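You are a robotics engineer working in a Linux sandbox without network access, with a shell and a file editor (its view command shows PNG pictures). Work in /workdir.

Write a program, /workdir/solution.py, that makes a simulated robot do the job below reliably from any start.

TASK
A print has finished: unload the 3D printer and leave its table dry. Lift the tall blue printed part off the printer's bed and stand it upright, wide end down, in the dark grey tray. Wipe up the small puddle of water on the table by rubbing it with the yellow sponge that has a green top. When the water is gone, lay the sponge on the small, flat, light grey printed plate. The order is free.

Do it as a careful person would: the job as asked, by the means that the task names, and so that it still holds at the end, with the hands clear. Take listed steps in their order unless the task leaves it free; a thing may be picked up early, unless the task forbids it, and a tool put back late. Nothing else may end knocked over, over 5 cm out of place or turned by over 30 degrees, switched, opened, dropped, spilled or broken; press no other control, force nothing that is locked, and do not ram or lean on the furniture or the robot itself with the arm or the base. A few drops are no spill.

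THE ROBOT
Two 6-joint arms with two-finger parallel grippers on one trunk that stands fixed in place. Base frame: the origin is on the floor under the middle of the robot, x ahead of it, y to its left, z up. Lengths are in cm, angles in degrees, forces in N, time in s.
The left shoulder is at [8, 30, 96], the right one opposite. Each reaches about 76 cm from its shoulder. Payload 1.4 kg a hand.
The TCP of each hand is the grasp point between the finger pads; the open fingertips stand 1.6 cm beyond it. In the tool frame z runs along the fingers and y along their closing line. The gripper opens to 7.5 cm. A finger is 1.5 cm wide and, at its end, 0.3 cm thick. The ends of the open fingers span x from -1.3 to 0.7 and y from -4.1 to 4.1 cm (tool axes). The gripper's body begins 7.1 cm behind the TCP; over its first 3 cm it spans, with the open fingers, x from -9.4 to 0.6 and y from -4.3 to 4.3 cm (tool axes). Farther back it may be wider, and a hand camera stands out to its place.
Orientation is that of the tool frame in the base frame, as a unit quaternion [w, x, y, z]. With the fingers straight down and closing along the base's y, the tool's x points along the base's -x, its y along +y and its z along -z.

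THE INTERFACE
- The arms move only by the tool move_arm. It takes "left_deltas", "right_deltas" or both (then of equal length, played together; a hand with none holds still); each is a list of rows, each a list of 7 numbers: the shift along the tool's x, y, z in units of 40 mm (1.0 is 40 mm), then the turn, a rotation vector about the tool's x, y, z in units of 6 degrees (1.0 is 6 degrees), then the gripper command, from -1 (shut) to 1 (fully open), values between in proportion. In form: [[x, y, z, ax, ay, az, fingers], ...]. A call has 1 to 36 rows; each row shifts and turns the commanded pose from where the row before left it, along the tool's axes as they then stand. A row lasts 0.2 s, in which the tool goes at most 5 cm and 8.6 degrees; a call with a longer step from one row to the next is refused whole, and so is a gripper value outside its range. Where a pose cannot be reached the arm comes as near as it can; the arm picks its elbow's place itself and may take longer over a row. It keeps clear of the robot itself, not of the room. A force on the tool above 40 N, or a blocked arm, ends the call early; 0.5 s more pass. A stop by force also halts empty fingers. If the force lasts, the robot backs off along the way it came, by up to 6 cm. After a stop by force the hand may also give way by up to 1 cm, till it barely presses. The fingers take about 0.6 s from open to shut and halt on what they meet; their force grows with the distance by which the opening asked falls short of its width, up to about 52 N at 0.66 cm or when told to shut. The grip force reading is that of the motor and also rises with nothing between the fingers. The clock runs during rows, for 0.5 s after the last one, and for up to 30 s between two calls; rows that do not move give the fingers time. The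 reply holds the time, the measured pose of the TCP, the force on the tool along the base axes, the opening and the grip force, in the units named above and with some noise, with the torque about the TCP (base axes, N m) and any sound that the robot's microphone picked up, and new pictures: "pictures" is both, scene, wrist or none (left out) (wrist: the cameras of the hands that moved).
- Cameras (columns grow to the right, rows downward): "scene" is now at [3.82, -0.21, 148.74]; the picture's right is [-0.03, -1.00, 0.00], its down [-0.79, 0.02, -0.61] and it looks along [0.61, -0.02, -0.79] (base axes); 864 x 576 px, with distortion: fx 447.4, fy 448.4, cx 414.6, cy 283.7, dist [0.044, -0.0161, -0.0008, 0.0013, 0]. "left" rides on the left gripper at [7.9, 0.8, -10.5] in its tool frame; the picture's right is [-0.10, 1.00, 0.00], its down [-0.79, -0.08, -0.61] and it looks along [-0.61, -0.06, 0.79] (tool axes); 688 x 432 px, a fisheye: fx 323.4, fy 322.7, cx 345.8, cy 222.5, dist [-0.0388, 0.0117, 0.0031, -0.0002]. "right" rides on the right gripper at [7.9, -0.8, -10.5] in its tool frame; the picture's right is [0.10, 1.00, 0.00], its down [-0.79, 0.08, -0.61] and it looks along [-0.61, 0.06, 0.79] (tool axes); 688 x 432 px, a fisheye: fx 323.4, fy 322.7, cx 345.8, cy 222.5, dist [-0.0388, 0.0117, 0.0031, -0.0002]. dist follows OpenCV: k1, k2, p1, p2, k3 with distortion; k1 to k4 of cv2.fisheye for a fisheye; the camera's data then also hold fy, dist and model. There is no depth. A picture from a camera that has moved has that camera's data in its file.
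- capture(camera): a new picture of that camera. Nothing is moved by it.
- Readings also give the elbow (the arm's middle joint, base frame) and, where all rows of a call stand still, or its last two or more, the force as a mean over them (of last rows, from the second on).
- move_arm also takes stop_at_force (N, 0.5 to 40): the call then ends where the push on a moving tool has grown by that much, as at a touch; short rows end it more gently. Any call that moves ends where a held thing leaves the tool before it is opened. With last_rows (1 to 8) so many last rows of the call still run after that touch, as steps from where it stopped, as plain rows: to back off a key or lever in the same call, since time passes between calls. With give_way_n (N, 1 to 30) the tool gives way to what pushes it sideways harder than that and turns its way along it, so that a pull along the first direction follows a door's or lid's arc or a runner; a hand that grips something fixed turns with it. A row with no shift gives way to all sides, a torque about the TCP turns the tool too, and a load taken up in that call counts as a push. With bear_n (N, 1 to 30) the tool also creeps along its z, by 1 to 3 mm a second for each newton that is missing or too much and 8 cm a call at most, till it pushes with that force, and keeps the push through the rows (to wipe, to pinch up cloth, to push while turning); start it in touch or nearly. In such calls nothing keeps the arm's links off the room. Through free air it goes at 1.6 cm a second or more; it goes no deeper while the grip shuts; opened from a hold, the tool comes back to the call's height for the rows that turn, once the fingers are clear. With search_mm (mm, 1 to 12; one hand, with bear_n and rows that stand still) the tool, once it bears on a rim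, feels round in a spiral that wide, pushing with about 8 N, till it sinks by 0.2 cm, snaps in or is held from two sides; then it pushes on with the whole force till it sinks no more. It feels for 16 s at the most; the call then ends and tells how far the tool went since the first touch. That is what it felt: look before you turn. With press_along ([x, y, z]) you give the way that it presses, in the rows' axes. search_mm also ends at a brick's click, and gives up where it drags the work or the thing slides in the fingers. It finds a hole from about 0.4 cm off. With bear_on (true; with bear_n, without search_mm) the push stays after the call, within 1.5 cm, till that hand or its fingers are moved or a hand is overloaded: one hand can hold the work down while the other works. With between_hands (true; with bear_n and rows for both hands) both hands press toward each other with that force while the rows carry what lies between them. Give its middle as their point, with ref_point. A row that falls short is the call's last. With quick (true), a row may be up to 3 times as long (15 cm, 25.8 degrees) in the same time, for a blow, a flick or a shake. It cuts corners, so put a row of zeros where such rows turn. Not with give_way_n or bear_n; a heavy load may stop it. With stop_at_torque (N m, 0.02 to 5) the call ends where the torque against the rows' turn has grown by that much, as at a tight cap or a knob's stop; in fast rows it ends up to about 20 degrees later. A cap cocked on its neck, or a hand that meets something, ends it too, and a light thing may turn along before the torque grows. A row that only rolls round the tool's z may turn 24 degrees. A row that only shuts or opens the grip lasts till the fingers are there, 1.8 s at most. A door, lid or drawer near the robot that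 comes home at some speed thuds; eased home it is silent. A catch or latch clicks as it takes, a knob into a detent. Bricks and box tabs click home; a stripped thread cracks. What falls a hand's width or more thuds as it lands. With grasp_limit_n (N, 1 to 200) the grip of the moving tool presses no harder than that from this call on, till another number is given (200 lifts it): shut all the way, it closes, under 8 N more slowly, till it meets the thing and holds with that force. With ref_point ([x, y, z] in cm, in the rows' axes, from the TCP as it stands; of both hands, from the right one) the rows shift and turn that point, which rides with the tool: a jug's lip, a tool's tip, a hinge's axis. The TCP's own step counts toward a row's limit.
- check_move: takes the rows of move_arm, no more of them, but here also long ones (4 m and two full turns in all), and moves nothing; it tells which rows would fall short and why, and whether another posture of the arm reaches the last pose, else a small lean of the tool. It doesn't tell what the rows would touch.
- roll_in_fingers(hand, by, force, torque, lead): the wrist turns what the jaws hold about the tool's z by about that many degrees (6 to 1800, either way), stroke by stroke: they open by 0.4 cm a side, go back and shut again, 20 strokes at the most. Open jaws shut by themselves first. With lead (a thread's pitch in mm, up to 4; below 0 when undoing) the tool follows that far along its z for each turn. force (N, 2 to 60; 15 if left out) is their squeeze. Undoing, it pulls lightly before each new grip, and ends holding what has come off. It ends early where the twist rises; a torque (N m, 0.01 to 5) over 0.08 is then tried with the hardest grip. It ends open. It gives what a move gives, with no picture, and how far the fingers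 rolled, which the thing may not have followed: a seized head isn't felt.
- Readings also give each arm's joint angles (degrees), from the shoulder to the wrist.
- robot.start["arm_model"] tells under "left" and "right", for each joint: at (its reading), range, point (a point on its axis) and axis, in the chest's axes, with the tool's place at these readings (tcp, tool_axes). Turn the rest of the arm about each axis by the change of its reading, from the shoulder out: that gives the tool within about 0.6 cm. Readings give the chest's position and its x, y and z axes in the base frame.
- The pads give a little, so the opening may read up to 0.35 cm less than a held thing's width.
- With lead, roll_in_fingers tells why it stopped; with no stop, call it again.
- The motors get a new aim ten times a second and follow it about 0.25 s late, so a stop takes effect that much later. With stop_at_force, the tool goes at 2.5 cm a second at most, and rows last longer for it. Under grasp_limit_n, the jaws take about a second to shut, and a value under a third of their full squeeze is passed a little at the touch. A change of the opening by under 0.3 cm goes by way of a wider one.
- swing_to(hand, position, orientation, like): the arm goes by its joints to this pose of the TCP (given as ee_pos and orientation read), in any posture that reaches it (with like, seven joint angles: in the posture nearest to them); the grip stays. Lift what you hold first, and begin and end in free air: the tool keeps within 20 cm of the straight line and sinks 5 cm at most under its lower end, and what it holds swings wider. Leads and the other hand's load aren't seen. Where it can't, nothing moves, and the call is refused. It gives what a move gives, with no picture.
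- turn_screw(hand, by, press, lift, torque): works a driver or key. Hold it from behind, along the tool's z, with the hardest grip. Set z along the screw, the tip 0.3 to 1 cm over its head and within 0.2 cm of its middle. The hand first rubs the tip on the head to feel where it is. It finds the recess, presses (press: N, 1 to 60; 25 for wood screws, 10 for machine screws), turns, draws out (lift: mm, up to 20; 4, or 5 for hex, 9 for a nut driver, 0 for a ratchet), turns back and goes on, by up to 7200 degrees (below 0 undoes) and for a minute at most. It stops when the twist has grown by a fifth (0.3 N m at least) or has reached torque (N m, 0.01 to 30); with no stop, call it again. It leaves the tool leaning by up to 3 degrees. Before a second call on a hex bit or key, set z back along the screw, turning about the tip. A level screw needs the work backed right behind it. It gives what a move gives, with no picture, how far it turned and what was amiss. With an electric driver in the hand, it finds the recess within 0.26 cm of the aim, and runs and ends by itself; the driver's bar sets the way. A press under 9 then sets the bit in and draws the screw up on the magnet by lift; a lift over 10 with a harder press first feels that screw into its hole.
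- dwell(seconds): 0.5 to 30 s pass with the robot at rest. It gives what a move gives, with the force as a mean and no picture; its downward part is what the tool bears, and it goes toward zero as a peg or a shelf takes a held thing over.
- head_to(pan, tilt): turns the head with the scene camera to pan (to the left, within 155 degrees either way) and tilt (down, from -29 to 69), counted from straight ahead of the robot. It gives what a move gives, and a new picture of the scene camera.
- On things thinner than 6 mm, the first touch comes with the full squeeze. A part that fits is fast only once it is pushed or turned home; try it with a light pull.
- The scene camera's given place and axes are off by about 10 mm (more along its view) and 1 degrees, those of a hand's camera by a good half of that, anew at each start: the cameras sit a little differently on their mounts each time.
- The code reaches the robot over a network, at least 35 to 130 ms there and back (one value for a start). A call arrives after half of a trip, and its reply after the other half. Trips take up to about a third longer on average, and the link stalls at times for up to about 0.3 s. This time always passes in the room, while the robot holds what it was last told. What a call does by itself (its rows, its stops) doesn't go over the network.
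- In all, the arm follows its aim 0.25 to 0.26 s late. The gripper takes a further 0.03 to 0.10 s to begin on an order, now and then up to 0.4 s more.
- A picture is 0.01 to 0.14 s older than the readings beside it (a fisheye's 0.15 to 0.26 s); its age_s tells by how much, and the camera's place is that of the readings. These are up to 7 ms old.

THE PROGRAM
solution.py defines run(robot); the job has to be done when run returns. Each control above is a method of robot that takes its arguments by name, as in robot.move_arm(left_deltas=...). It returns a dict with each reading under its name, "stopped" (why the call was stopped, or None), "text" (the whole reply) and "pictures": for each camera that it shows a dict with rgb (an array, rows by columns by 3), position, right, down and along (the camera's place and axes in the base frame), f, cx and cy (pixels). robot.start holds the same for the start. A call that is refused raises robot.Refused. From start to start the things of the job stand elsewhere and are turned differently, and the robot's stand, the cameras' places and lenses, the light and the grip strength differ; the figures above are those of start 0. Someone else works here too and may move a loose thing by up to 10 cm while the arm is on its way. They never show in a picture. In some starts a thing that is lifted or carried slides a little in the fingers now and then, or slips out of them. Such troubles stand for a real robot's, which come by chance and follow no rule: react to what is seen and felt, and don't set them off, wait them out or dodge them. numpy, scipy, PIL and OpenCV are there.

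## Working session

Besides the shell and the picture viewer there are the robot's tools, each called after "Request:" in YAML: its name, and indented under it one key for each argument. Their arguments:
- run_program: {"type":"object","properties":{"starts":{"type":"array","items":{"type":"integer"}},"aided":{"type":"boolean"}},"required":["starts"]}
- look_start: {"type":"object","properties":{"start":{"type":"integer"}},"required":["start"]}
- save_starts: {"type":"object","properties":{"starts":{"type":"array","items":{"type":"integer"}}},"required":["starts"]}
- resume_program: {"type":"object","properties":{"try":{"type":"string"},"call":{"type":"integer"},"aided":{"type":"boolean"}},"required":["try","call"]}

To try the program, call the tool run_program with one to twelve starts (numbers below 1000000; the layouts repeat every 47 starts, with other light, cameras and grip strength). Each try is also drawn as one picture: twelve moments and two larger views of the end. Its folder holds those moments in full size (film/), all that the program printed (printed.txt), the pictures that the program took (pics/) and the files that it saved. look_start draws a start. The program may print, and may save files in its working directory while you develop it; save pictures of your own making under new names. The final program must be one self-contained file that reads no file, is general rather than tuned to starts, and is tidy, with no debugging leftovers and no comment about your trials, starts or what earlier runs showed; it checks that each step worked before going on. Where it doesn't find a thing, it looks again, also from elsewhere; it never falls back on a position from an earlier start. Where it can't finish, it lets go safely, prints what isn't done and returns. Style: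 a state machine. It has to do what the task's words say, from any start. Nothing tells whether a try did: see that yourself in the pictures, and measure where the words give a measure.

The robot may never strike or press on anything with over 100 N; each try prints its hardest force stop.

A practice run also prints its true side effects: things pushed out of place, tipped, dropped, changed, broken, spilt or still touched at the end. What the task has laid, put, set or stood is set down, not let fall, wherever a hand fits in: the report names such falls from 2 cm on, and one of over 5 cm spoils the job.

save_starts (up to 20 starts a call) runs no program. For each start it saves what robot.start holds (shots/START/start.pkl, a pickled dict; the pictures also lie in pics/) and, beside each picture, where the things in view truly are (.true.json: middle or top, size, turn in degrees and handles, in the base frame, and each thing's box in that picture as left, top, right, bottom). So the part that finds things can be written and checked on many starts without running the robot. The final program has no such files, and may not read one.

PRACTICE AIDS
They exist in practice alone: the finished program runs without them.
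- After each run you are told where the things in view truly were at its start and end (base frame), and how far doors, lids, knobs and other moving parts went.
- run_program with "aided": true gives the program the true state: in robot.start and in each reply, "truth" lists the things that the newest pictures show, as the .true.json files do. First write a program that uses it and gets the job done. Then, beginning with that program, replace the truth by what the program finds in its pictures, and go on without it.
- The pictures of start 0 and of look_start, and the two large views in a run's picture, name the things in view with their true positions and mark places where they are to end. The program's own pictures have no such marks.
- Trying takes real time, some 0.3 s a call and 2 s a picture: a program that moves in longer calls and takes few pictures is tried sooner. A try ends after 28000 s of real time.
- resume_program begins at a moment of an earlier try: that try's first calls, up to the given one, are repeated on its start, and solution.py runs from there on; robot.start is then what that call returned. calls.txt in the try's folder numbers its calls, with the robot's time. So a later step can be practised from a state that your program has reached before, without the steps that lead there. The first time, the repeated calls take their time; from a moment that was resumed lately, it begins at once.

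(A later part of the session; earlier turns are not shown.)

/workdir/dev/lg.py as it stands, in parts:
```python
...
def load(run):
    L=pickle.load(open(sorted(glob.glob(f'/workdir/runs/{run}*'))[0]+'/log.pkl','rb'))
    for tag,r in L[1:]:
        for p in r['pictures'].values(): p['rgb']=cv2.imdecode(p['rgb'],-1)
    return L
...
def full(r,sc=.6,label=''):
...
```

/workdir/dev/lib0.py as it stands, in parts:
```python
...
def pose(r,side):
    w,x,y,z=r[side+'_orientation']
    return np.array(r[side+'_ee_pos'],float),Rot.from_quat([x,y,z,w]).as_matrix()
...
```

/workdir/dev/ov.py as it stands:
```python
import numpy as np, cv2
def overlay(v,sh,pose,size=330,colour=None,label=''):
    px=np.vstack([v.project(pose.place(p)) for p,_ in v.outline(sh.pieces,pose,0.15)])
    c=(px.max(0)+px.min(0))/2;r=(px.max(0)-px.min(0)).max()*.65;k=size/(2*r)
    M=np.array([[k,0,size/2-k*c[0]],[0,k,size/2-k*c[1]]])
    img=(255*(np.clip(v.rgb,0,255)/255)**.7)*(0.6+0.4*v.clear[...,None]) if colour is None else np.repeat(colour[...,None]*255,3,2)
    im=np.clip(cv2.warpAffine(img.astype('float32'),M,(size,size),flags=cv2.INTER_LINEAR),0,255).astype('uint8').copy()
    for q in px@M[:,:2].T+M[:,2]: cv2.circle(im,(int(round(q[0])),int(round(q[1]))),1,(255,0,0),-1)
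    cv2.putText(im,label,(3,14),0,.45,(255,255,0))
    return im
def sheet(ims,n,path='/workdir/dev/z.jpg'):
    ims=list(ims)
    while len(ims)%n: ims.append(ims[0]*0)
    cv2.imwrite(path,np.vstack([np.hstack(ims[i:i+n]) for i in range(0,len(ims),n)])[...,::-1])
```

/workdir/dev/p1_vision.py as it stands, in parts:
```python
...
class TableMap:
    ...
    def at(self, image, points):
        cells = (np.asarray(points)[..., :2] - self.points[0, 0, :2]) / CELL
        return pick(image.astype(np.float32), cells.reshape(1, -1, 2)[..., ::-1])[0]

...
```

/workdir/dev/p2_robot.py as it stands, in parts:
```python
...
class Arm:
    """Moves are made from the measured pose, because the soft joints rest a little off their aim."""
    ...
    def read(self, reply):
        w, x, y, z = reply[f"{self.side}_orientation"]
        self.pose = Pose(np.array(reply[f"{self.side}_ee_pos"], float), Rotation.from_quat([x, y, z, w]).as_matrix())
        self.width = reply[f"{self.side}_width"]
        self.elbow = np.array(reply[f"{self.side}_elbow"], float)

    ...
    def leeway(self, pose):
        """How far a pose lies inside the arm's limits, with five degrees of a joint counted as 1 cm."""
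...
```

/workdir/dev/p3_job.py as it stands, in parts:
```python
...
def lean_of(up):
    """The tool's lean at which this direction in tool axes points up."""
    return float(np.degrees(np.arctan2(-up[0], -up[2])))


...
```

```bash
cd /workdir; f(){ cut -c1-170 runs/$1/trace.txt | grep -v "n=1 d=0.0"; }; f 008_start4 | sed -n '/== GRASP_PART/,$p' | head -22; echo ......8; f 008_start8 | sed -n '/== LIFT_PART/,$p' | head -48; echo ......9;  f 008_start9 | sed -n '/== SET_PART/,$p' | head -24
```

```text
== GRASP_PART
  #11 t=17.1 l n=9 d=25.0 at=[ 34.12  33.37 103.13] hd=-0 lean=40.3 w=7.5 F=[3.0, 1.6, 3.5]  
  #12 t=19.9 l n=11 d=31.4 at=[ 64.7   24.89 109.74] hd=-5 lean=99.4 w=7.5 F=[-3.8, 0.8, 2.0]  
    fit blue part hand: mid [ 82.26  23.29 101.92] yaw -0 tilt [-2.   3.4] agr 0.91/1.00 truth [81.0, 23.9, 105.8] -90.0 0
  #14 t=24.1 l n=13 d=10.1 at=[ 74.21  24.09 106.77] hd=-5 lean=100.8 w=7.5 F=[-6.7, -0.1, -0.4]  
  #15 t=24.9 l n=1 d=0.6 at=[ 74.26  24.07 106.49] hd=-5 lean=100.3 w=7.5 F=[-4.5, 0.8, 0.7]  
    fit blue part hand: mid [ 82.65  23.55 102.75] yaw -0 tilt [-1.7  5.9] agr 0.93/1.00 truth [81.0, 23.9, 105.8] -90.0 0
  #17 t=29.3 l n=11 d=8.5 at=[ 82.89  23.49 102.32] hd=-5 lean=94.7 w=7.5 F=[4.3, -0.3, -3.6]  stopped in row 11 (left hand): the arm was blocked; the commanded pose is n
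GRASP_PART failed: the left arm stopped: stopped in row 11 (left hand): the arm was blocked; the commanded pose is now the measured one
== RECOVER
  #18 t=31.2 l n=4 d=0.0 at=[ 82.67  23.45 105.66] hd=-5 lean=98.5 w=7.5 F=[0.9, 0.4, 0.5]  stopped in row 4 (left hand): the arm was blocked; the commanded pose is now t
RECOVER failed: the left arm stopped: stopped in row 4 (left hand): the arm was blocked; the commanded pose is now the measured one
== RECOVER
  #19 t=32.6 l n=4 d=0.0 at=[ 82.73  23.45 105.1 ] hd=-5 lean=98.0 w=7.5 F=[1.0, 0.4, 0.3]  
  #20 t=34.7 l n=5 d=8.0 at=[ 74.26  24.2  108.01] hd=-5 lean=101.0 w=7.5 F=[-11.4, 2.2, 1.1]  stopped in row 5 (left hand): the arm was blocked (hand on something outsid
RECOVER failed: the left arm stopped: stopped in row 5 (left hand): the arm was blocked (hand on something outside); the commanded pose is now the measured one
== RECOVER
  #21 t=36.1 l n=4 d=0.0 at=[ 74.27  24.19 108.22] hd=-5 lean=101.1 w=7.5 F=[-14.1, 1.2, 4.0]  
  #22 t=37.7 l n=5 d=7.9 at=[ 66.97  24.85 105.35] hd=-5 lean=96.6 w=7.5 F=[2.0, 0.1, -1.4]  
  #23 t=40.6 l n=11 d=32.7 at=[ 34.23  32.87 102.93] hd=0 lean=41.5 w=7.5 F=[2.2, 0.5, 0.2]  
== SURVEY
  #24 t=43.0 l n=9 d=25.5 at=[ 21.14  56.   103.41] hd=59 lean=20.4 w=7.5 F=[-1.5, -3.3, -2.9]  
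......8
== LIFT_PART
    fit blue part hand: mid [ 76.3   23.56 105.67] yaw 0 tilt [0.4 0.4] agr 0.85/0.67 truth [76.1, 23.9, 105.8] -90.0 1
  #21 t=35.0 l n=7 d=5.1 at=[ 75.44  23.67 112.46] hd=-5 lean=80.9 w=3.06 F=[-1.1, 1.0, -1.4]  
    fit blue part hand: mid [ 75.57  23.62 107.86] yaw 0 tilt [-0.2 -0.9] agr 0.86/0.67 truth [75.4, 23.9, 107.9] -90.0 1
  #23 t=37.0 l n=2 d=1.5 at=[ 75.21  23.68 113.44] hd=-5 lean=82.2 w=3.06 F=[-0.9, 0.8, -3.8]  
    fit blue part hand: mid [ 75.43  23.65 108.85] yaw 0 tilt [-0.3 -2.8] agr 0.86/0.67 truth [75.2, 23.9, 108.8] -90.0 2
  #25 t=40.2 l n=8 d=14.0 at=[ 61.04  24.96 114.12] hd=-5 lean=83.0 w=3.06 F=[7.2, 0.4, 2.2]  
    held at [11.34  0.02  2.11] lean 79.5
== SET_PART
    fit blue part hand: mid [ 61.29  24.91 109.73] yaw 0 tilt [-0.4 -5.7] agr 0.95/0.65 truth [61.0, 25.0, 109.7] -90.0 3
  #27 t=42.2 head_to {'pan': 0, 'tilt': 47}
    fit blue part head: NONE of 1 truth [61.0, 25.0, 109.7] -90.0 3
    fit tray head: mid [59.21  8.18 91.4 ] yaw 98 tilt [0. 0.] agr 0.92/1.00 truth [56.2, 7.5, 91.4] 97.0 0
  #28 t=43.9 l n=4 d=6.6 at=[ 61.    24.86 108.61] hd=-5 lean=84.2 w=3.06 F=[0.5, 0.1, 1.1]  
  #29 t=46.5 l n=10 d=16.9 at=[ 59.42   8.37 106.19] hd=-22 lean=77.5 w=3.06 F=[0.0, 1.2, -0.2]  
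    fit blue part hand: mid [ 58.99   8.59 101.72] yaw -17 tilt [1.8 2.4] agr 0.95/0.66 truth [59.1, 8.7, 101.7] -107.0 3
  #31 t=48.6 head_to {'pan': 0, 'tilt': 47}
    fit blue part head: NONE of 1 truth [59.1, 8.7, 101.7] -107.0 3
    fit tray head: mid [59.22  8.13 91.4 ] yaw 97 tilt [0. 0.] agr 0.91/0.60 truth [56.2, 7.5, 91.4] 97.0 0
  #32 t=50.0 l n=2 d=0.7 at=[ 59.56   7.92 106.22] hd=-22 lean=80.6 w=3.06 F=[3.8, 0.0, 1.9]  
  #33 t=50.8 l n=1 d=0.6 at=[ 59.55   7.88 105.46] hd=-22 lean=80.5 w=3.06 F=[1.6, 0.7, 2.3]  
  #34 t=51.6 l n=1 d=0.6 at=[ 59.48   7.9  104.87] hd=-22 lean=80.5 w=3.06 F=[-0.8, 0.8, 0.9]  
  #35 t=52.5 l n=1 d=0.6 at=[ 59.55   7.87 104.24] hd=-22 lean=80.5 w=3.06 F=[0.3, 0.4, 1.9]  
  #36 t=53.3 l n=1 d=0.6 at=[ 59.69   7.82 104.18] hd=-22 lean=81.2 w=3.06 F=[0.3, 0.7, 1.6]  
  #37 t=54.1 l n=1 d=0.6 at=[ 59.75   7.73 104.11] hd=-22 lean=82.2 w=3.06 F=[0.0, -0.3, 2.4]  
    touch 2.45 above expected, height_error -0.13
  #38 t=55.6 l n=4 d=6.0 at=[ 59.95   7.7  107.22] hd=-22 lean=79.3 w=3.06 F=[-0.3, 1.2, -3.7]  
SET_PART failed: the part came to rest above the tray's floor
== RECOVER
== SET_PART
    fit blue part hand: mid [ 59.58   7.89 102.7 ] yaw -17 tilt [1.3 1. ] agr 0.95/0.66 truth [59.7, 8.0, 102.6] -107.0 1
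  #40 t=57.7 head_to {'pan': 0, 'tilt': 47}
    fit blue part head: NONE of 1 truth [59.7, 8.0, 102.7] -107.0 1
    fit tray head: mid [59.23  8.15 91.4 ] yaw 97 tilt [-0.  0.] agr 0.90/0.64 truth [56.2, 7.5, 91.4] 97.0 0
  #41 t=59.1 l n=3 d=1.6 at=[ 59.46   7.84 105.99] hd=-22 lean=80.2 w=3.06 F=[5.5, -2.4, -0.8]  
  #42 t=59.9 l n=1 d=0.6 at=[ 59.46   7.85 105.91] hd=-22 lean=80.8 w=3.06 F=[9.0, -2.9, 0.3]  
  #43 t=60.8 l n=1 d=0.6 at=[ 59.39   7.85 105.59] hd=-22 lean=81.2 w=3.06 F=[2.6, -0.5, 2.6]  
  #44 t=61.6 l n=1 d=0.6 at=[ 59.32   7.87 105.25] hd=-22 lean=81.4 w=3.06 F=[2.1, -0.2, 0.9]  
  #45 t=62.5 l n=1 d=0.6 at=[ 59.29   7.9  105.11] hd=-22 lean=81.9 w=3.06 F=[1.2, 1.1, 1.2]  
  #46 t=63.3 l n=1 d=0.6 at=[ 59.3    7.88 104.52] hd=-22 lean=82.1 w=3.06 F=[-0.7, 0.1, 2.1]  
  #47 t=64.2 l n=1 d=0.6 at=[ 59.38   7.81 104.16] hd=-22 lean=82.2 w=3.06 F=[0.7, 0.7, 1.7]  
  #48 t=65.0 l n=1 d=0.6 at=[ 59.38   7.83 104.09] hd=-22 lean=83.1 w=3.06 F=[-3.1, 1.9, 2.5]  
    touch 2.38 above expected, height_error -0.13
  #49 t=66.4 l n=4 d=6.0 at=[ 59.54   7.78 107.62] hd=-22 lean=80.8 w=3.06 F=[0.5, 0.9, -5.4]  
SET_PART failed: the part came to rest above the tray's floor
== RECOVER
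== SET_PART
    fit blue part hand: mid [ 59.3    7.91 103.07] yaw -17 tilt [0.7 0. ] agr 0.94/0.66 truth [59.4, 8.0, 103.0] -107.0 1
......9
== SET_PART
    fit blue part hand: mid [ 64.89  24.84 109.52] yaw 0 tilt [-0.1  5.5] agr 0.96/0.79 truth [65.2, 25.0, 109.4] -90.0 3
  #31 t=47.1 head_to {'pan': 0, 'tilt': 47}
    fit blue part head: NONE of 1 truth [65.2, 25.0, 109.4] -90.0 3
    fit tray head: mid [66.3  -1.54 91.4 ] yaw 89 tilt [0. 0.] agr 0.87/1.00 truth [66.3, -2.9, 91.4] 88.0 0
  #32 t=48.9 l n=4 d=5.7 at=[ 65.01  24.83 109.35] hd=-4 lean=97.8 w=3.07 F=[1.8, -0.2, 0.6]  
  #33 t=52.4 l n=15 d=26.4 at=[ 67.4   -1.32 107.31] hd=2 lean=96.8 w=3.07 F=[-10.6, 7.8, -1.5]  
    fit blue part hand: mid [ 67.45  -1.44 103.6 ] yaw 7 tilt [-0.   2.5] agr 0.95/0.78 truth [67.5, -1.1, 102.9] -83.0 3
  #35 t=54.3 head_to {'pan': 0, 'tilt': 47}
    fit blue part head: NONE of 1 truth [67.5, -1.1, 102.9] -83.0 3
    fit tray head: NONE of 1 truth [66.3, -2.9, 91.4] 88.0 0
  #36 t=56.0 l n=5 d=8.0 at=[ 61.72   3.82 105.82] hd=2 lean=95.5 w=3.07 F=[6.3, -5.0, -1.9]  
  #37 t=57.3 head_to {'pan': -22, 'tilt': 52}
    fit blue part head: NONE of 1 truth [61.6, 3.9, 101.4] -83.0 5
    fit tray head: mid [66.07 -1.61 91.4 ] yaw 89 tilt [0. 0.] agr 0.89/0.34 truth [66.3, -2.9, 91.4] 88.0 0
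  #38 t=59.1 l n=5 d=7.9 at=[ 67.15  -1.06 108.53] hd=2 lean=91.9 w=3.07 F=[-9.5, 7.2, -3.0]  
  #39 t=60.3 l n=3 d=1.9 at=[ 67.57  -1.45 106.56] hd=2 lean=90.3 w=3.07 F=[-0.1, 0.7, -0.2]  
    fit blue part hand: mid [ 67.28  -1.52 102.78] yaw 6 tilt [-0.3 10.4] agr 0.96/0.79 truth [67.3, -1.2, 102.2] -84.0 9
  #41 t=62.5 head_to {'pan': 0, 'tilt': 47}
    fit blue part head: NONE of 1 truth [67.3, -1.2, 102.2] -84.0 9
    fit tray head: NONE of 1 truth [66.3, -2.9, 91.4] 88.0 0
  #42 t=64.1 l n=5 d=8.0 at=[ 61.92   3.49 105.05] hd=2 lean=89.0 w=3.07 F=[6.5, -4.3, -1.9]  
  #43 t=65.4 head_to {'pan': -22, 'tilt': 52}
    fit blue part head: NONE of 1 truth [61.3, 3.7, 100.7] -84.0 11
```

```bash
cd /workdir/dev; python3 - <<'EOF'
from lg import *
ims=[]
for run,tag,n in(('008_start4','GRASP_PART',2),('008_start9','SET_PART',4),('008_start3','LAY_SPONGE',1),('008_start8','LAY_SPONGE',1),('008_start9','LAY_SPONGE',2)):
    L=load(run);ks=[k for k,(t,r) in enumerate(L) if t==tag and r['pictures']][:n]
    ims+=[full(L[k][1],.6,f'{run} #{k} {tag}') for k in ks]
sheet(ims,3)
EOF
```

```text
(no output)
```

View /workdir/dev/z.jpg

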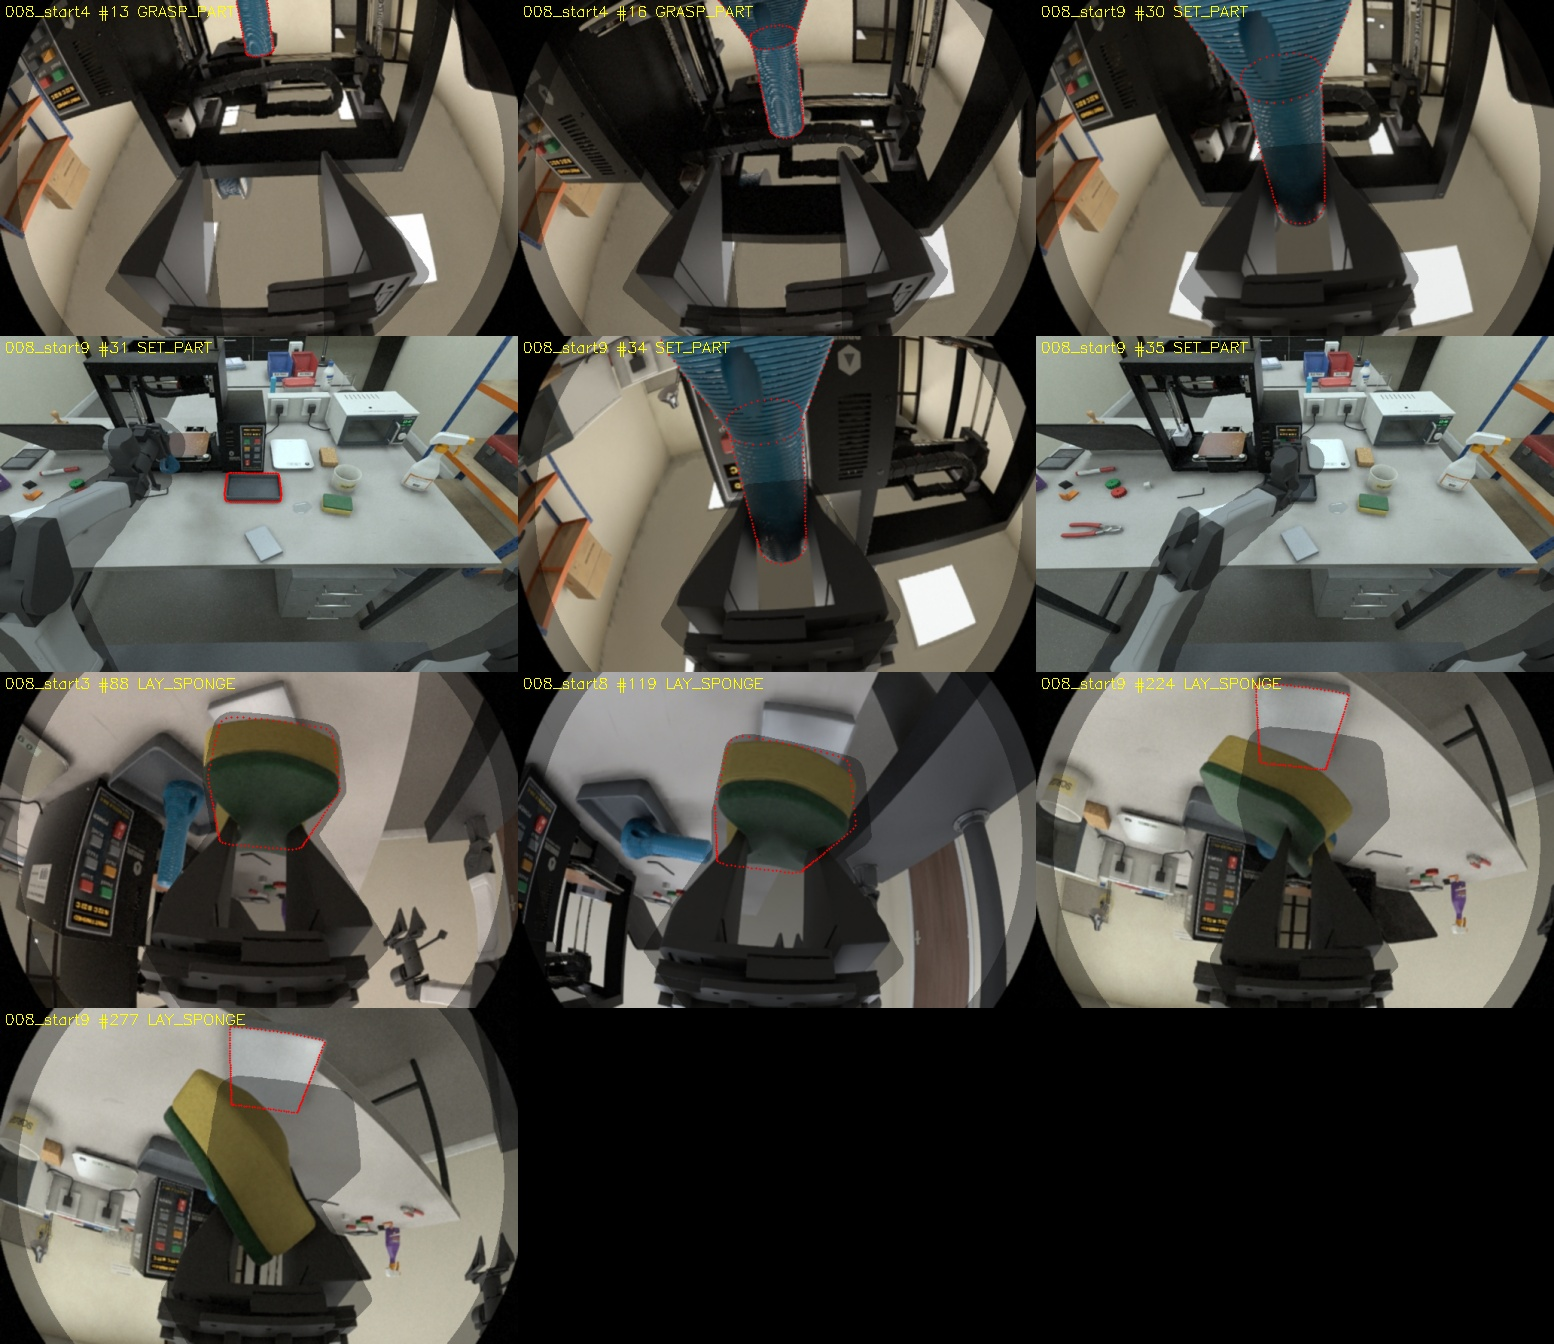

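```bash
cd /workdir/dev; python3 - <<'EOF'
from lg import *
class R: pass
L=load('008_start4');r0=R();r0.start=L[0][1];A=Arm(r0,'left')
print({k:v for k,v in L[0][1]['arm_model']['left'].items() if k in('at','range')})
for k,(t,r) in enumerate(L):
    if k and t in('GRASP_PART','RECOVER') and not r['pictures'] and 'left_deltas' in r['kw'] and k<62:
        A.read(r)
        if A.pose.at[0]>70: print(k,t,A.pose.at,round(lean_of(A.pose.axes[2]),1),r['left_joint angles'],'lw %.2f'%A.leeway(A.pose),r['left_elbow'],bool(r['stopped']))
print(L[17][1]['text'][:600])
for run in('007_start1','008_start3','008_start6','008_start9','008_start2'):
    L=load(run)
    for k,(t,r) in enumerate(L):
        if k and t in('GRASP_PART','LIFT_PART') and not r['pictures'] and 'left_deltas' in r['kw']:
            A.read(r)
            if A.leeway(A.pose)<2: print(run,k,t,A.pose.at,round(lean_of(A.pose.axes[2]),1),r['left_joint angles'],'lw %.2f'%A.leeway(A.pose))
EOF
cd ..; f(){ cut -c1-170 runs/$1/trace.txt | grep -v "n=1 d=0.0"; }; f 008_start9 | sed -n '/== GRASP_SPONGE/,$p' | head -20; grep -h "touch" runs/008*/trace.txt | tr '\n' ';' | sed 's/ above expected, height_error//g; s/    touch//g'
```

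```text
{'at': [-0.2, 5.06, 0.0, 87.48, 88.28, 90.25, -0.2], 'range': [[-148.0, 173.0], [-88.0, 118.0], [0.0, 0.0], [2.0, 175.0], [-88.0, 88.0], [2.0, 178.0], [-118.0, 118.0]]}
14 GRASP_PART [ 74.21  24.09 106.77] 100.8 [5.0, 43.9, 0.0, 79.5, -44.2, 90.2, -0.2] lw 8.22 [26.2, 28.2, 115.01] False
15 GRASP_PART [ 74.26  24.07 106.49] 100.3 [4.9, 44.0, 0.0, 79.5, -43.9, 89.8, 0.2] lw 8.19 [26.21, 28.29, 114.99] False
17 GRASP_PART [ 82.89  23.49 102.32] 94.7 [4.8, 79.0, 0.0, 16.4, -10.1, 90.0, 0.1] lw -0.03 [33.8, 27.59, 100.98] True
18 RECOVER [ 82.67  23.45 105.66] 98.5 [4.9, 77.4, 0.0, 15.6, -11.5, 90.0, 0.1] lw -0.03 [33.71, 27.61, 101.82] True
19 RECOVER [ 82.73  23.45 105.1 ] 98.0 [4.9, 77.4, 0.0, 16.3, -11.6, 90.0, 0.1] lw -0.04 [33.71, 27.61, 101.82] False
20 RECOVER [ 74.26  24.2  108.01] 101.0 [4.8, 43.0, 0.0, 78.2, -42.2, 89.9, 0.1] lw 7.88 [25.91, 28.31, 115.29] True
21 RECOVER [ 74.27  24.19 108.22] 101.1 [4.8, 42.9, 0.0, 78.0, -42.0, 89.9, 0.1] lw 7.82 [25.91, 28.31, 115.29] False
29 GRASP_PART [ 74.26  24.09 107.15] 101.3 [5.0, 43.8, 0.0, 79.2, -44.3, 90.1, 0.0] lw 8.13 [26.2, 28.21, 115.12] False
30 GRASP_PART [ 74.29  24.13 106.66] 100.6 [4.9, 44.0, 0.0, 79.2, -43.8, 90.1, 0.0] lw 8.16 [26.29, 28.3, 114.99] False
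31 GRASP_PART [ 74.22  24.26 106.33] 100.1 [4.8, 43.9, 0.0, 79.7, -43.8, 90.1, 0.0] lw 8.26 [26.18, 28.29, 115.01] False
33 GRASP_PART [ 82.95  23.57 102.53] 95.4 [4.8, 79.9, 0.0, 14.6, -9.8, 90.1, -0.1] lw -0.05 [33.89, 27.7, 100.6] True
34 RECOVER [ 82.97  23.57 103.27] 96.4 [4.8, 79.5, 0.0, 14.7, -10.6, 90.1, -0.1] lw -0.08 [33.9, 27.7, 100.79] False
35 RECOVER [ 74.61  24.23 106.7 ] 99.3 [4.8, 44.2, 0.0, 77.3, -40.8, 90.1, -0.1] lw 7.70 [26.3, 28.31, 114.9] False
42 GRASP_PART [ 74.21  24.1  106.85] 100.8 [5.0, 43.8, 0.0, 79.5, -44.1, 90.1, -0.2] lw 8.20 [26.22, 28.2, 115.1] False
43 GRASP_PART [ 74.25  24.11 106.48] 100.3 [4.9, 43.9, 0.0, 79.5, -43.7, 89.9, 0.1] lw 8.20 [26.18, 28.29, 114.99] False
45 GRASP_PART [ 82.28  23.51 109.15] 102.3 [4.9, 76.0, 0.0, 14.2, -12.4, 90.1, 0.0] lw -0.07 [33.49, 27.69, 102.4] True
46 RECOVER [ 82.29  23.52 108.92] 101.8 [4.9, 75.9, 0.0, 14.4, -12.1, 90.1, 0.0] lw -0.06 [33.5, 27.6, 102.4] False
47 RECOVER [ 74.74  24.17 106.92] 99.3 [4.9, 44.4, 0.0, 76.6, -40.4, 90.1, 0.1] lw 7.51 [26.4, 28.3, 114.79] False
54 GRASP_PART [ 74.24  24.03 107.03] 101.4 [5.0, 43.8, 0.0, 79.4, -44.5, 90.0, -0.2] lw 8.18 [26.21, 28.22, 115.09] False
55 GRASP_PART [ 74.2   24.14 106.62] 100.3 [4.9, 43.8, 0.0, 79.5, -43.6, 90.0, -0.1] lw 8.22 [26.21, 28.3, 115.11] False
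56 GRASP_PART [ 74.13  24.21 106.33] 100.0 [4.9, 43.7, 0.0, 80.0, -43.7, 90.1, -0.2] lw 8.33 [26.21, 28.3, 115.11] False
58 GRASP_PART [ 82.63  23.74 105.68] 98.5 [4.7, 74.9, 0.0, 20.6, -13.9, 90.0, -0.2] lw 0.03 [33.39, 27.71, 102.89] False
59 GRASP_PART [ 81.94  23.75 111.43] 105.3 [4.7, 74.0, 0.0, 15.9, -15.2, 90.0, 0.0] lw -0.04 [33.3, 27.7, 103.31] True
60 RECOVER [ 82.3   23.72 109.32] 102.8 [4.7, 75.6, 0.0, 15.0, -13.5, 90.0, 0.0] lw -0.06 [33.49, 27.69, 102.59] False
61 RECOVER [ 74.66  24.34 108.13] 101.6 [4.7, 44.1, 0.0, 76.7, -42.3, 90.0, 0.0] lw 7.55 [26.31, 28.29, 114.99] False
time: 29.3
left_ee_pos: [82.89, 23.49, 102.32]
left_orientation: [0.735, 0.028, 0.677, -0.032]
left_wrist_force: [4.3, -0.3, -3.6]
left_wrist_torque: [0.03, 0.05, 0.01]
left_width: 7.5
left_gripper_force: 0.0
left_joint angles: [4.8, 79.0, 0.0, 16.4, -10.1, 90.0, 0.1]
left_elbow: [33.8, 27.59, 100.98]
right_ee_pos: [21.08, -55.7, 102.92]
right_orientation: [0.151, 0.49, 0.855, -0.08]
right_wrist_force: [0.0, -0.9, 0.5]
right_wrist_torque: [0.0, 0.0, -0.02]
right_width: 7.5
right_gripper_force: 0.2
right_joint angles: [-59.9, -2.1, 0.0, 95.2, 67.2, 89.3, -0.3]
right_elbow: [6.5, -30.9, 122.4]
l
007_start1 20 GRASP_PART [ 81.02  28.5  110.02] 98.0 [1.2, 63.4, 0.0, 33.1, -14.4, 90.3, 0.0] lw 0.68
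007_start1 22 GRASP_PART [ 81.    28.57 109.95] 98.0 [1.1, 63.3, 0.0, 33.4, -14.7, 90.3, 0.1] lw 0.72
007_start1 24 LIFT_PART [ 79.85  28.54 111.53] 94.5 [1.2, 59.6, 0.0, 33.3, -7.3, 90.3, 0.1] lw 0.70
007_start1 26 LIFT_PART [ 79.3   28.54 113.26] 94.6 [1.2, 58.3, 0.0, 32.0, -5.0, 90.3, 0.1] lw 0.60
008_start3 21 GRASP_PART [ 80.78  23.77 108.99] 97.3 [4.8, 62.9, 0.0, 35.6, -15.9, 90.2, 0.0] lw 0.87
008_start3 22 GRASP_PART [ 80.86  23.67 109.47] 97.8 [4.9, 63.6, 0.0, 33.7, -15.1, 90.2, 0.0] lw 0.72
008_start3 24 GRASP_PART [ 80.89  23.62 109.71] 98.1 [4.9, 64.0, 0.0, 32.8, -14.8, 90.1, 0.1] lw 0.66
008_start3 26 LIFT_PART [ 79.6   23.71 111.33] 94.5 [4.9, 59.4, 0.0, 34.3, -8.3, 90.1, 0.1] lw 0.78
008_start3 28 LIFT_PART [ 79.38  23.76 113.5 ] 96.6 [4.9, 59.3, 0.0, 31.7, -7.5, 90.1, 0.1] lw 0.58
008_start6 20 GRASP_PART [ 81.02  28.97 109.59] 98.9 [0.8, 62.8, 0.0, 36.2, -17.9, 89.9, 0.1] lw 0.93
008_start6 22 GRASP_PART [ 81.06  29.03 109.67] 98.8 [0.8, 63.1, 0.0, 35.3, -17.2, 90.2, 0.0] lw 0.85
008_start6 24 LIFT_PART [ 80.2   29.09 111.32] 95.9 [0.7, 60.5, 0.0, 33.7, -10.1, 90.1, 0.1] lw 0.72
008_start6 26 LIFT_PART [ 79.61  29.04 112.78] 95.8 [0.8, 58.5, 0.0, 33.9, -8.2, 90.2, 0.0] lw 0.74
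008_start6 28 LIFT_PART [ 78.94  29.07 114.45] 96.0 [0.8, 56.6, 0.0, 34.0, -6.6, 90.1, 0.0] lw 0.75
008_start9 21 GRASP_PART [ 80.69  23.54 110.2 ] 100.0 [4.9, 62.4, 0.0, 36.5, -18.9, 90.0, 0.2] lw 0.95
008_start9 23 GRASP_PART [ 80.76  23.56 110.22] 100.0 [5.0, 62.8, 0.0, 35.6, -18.5, 90.5, 0.2] lw 0.88
008_start9 25 LIFT_PART [ 79.9   23.66 111.81] 96.4 [5.0, 60.5, 0.0, 33.1, -9.9, 90.5, 0.2] lw 0.67
008_start9 27 LIFT_PART [ 79.25  23.78 113.93] 97.3 [4.9, 58.4, 0.0, 33.0, -8.6, 90.5, 0.2] lw 0.68
008_start2 18 GRASP_PART [ 76.06  33.62 109.97] 80.1 [-3.0, 52.0, 0.0, 37.6, 10.3, 90.1, 0.2] lw 1.08
008_start2 20 GRASP_PART [ 76.09  33.67 110.  ] 80.0 [-3.0, 52.2, 0.0, 37.0, 10.8, 89.9, 0.2] lw 1.01
008_start2 22 LIFT_PART [ 75.4   33.69 112.6 ] 81.0 [-3.1, 51.1, 0.0, 33.8, 14.1, 89.8, 0.0] lw 0.72
008_start2 24 LIFT_PART [ 75.38  33.56 113.71] 82.5 [-3.0, 51.0, 0.0, 32.9, 13.6, 89.9, -0.2] lw 0.66
== GRASP_SPONGE
  #188 t=272.9 r n=18 d=31.9 at=[ 53.77 -36.51 100.5 ] hd=60 lean=41.6 w=7.49 F=[-10.5, 5.2, -3.9]  
    fit sponge hand: mid [ 56.68 -31.94  91.95] yaw 77 tilt [-1.4 -0. ] agr 0.88/1.00 truth [57.0, -31.5, 91.6]  
  #190 t=275.5 r n=5 d=3.4 at=[ 54.63 -35.71  96.35] hd=61 lean=45.4 w=7.49 F=[10.4, -4.0, 3.0]  
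  #191 t=276.5 r n=2 d=0.9 at=[ 54.57 -35.54  96.92] hd=61 lean=46.0 w=7.49 F=[9.8, -5.0, 2.7]  
    fit sponge hand: mid [ 59.27 -29.21  89.53] yaw 170 tilt [14.2 -1.5] agr 0.74/1.00 truth [57.0, -31.5, 91.6]  
  #193 t=285.4 r n=36 d=6.2 at=[ 55.96 -29.44  96.98] hd=0 lean=35.3 w=7.49 F=[-3.1, -0.9, 0.5]  
  #194 t=287.1 r n=6 d=1.1 at=[ 56.11 -28.48  96.75] hd=-10 lean=33.3 w=7.49 F=[-9.5, -1.2, -2.6]  
  #195 t=288.2 r n=2 d=1.0 at=[ 56.11 -28.23  95.84] hd=-11 lean=31.9 w=7.49 F=[-9.8, -1.2, -3.0]  
    fit sponge hand: mid [ 60.34 -29.78  90.03] yaw 170 tilt [2.1 5.4] agr 0.67/1.00 truth [57.0, -31.5, 91.6]  
  #197 t=291.4 r n=9 d=6.4 at=[ 60.2  -29.29  93.36] hd=-10 lean=33.3 w=7.49 F=[-11.1, 1.5, 3.9]  
  #198 t=292.7 r n=3 d=2.3 at=[ 60.86 -29.64  92.85] hd=-11 lean=34.7 w=7.49 F=[-2.6, 2.6, 10.8]  
  #199 t=294.1 r n=3 d=1.8 at=[ 60.97 -29.77  92.55] hd=-11 lean=34.8 w=7.49 F=[-10.3, 3.0, 9.8]  
  #200 t=295.3 r n=3 d=1.6 at=[ 60.91 -29.86  92.36] hd=-10 lean=34.4 w=7.49 F=[-3.5, 2.1, 14.9]  
  #201 t=300.7 r n=8 d=0.0 at=[ 60.94 -30.52  92.37] hd=-11 lean=34.6 w=2.81 F=[-8.0, 1.5, 13.0]  
  #202 t=302.9 r n=4 d=6.0 at=[ 60.25 -30.38  93.77] hd=-10 lean=28.1 w=2.14 F=[0.4, 0.2, 3.5]  
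    fit sponge hand: NONE of 1 truth [60.2, -32.4, 91.9]  
    held at [2.82 0.03 2.82] lean 34.4
== CHECK_WATER
  #204 t=305.1 r n=5 d=8.4 at=[ 59.65 -30.26  97.02] hd=-10 lean=25.5 w=1.68 F=[1.2, 0.7, 0.0]  
 0.17 -0.17; -0.81 0.10; 0.03 0.10; 0.21 -0.41; -1.34 0.63; 0.89 0.49; -0.49 0.78; 0.37 0.78; 0.02 -1.11; 0.34 0.24; 0.18 0.24; 2.00 -0.30; 0.09 -0.30; 0.54 0.40; -0.30 0.40; 0.04 -1.19; -1.37 1.09; -0.28 1.09; 2.45 -0.13; 2.38 -0.13; 2.37 -0.13; 2.36 -0.13; 2.41 -0.13; 0.79 0.31; 0.88 -1.56; 0.68 -1.56; 0.88 0.16; 0.03 1.90;
```

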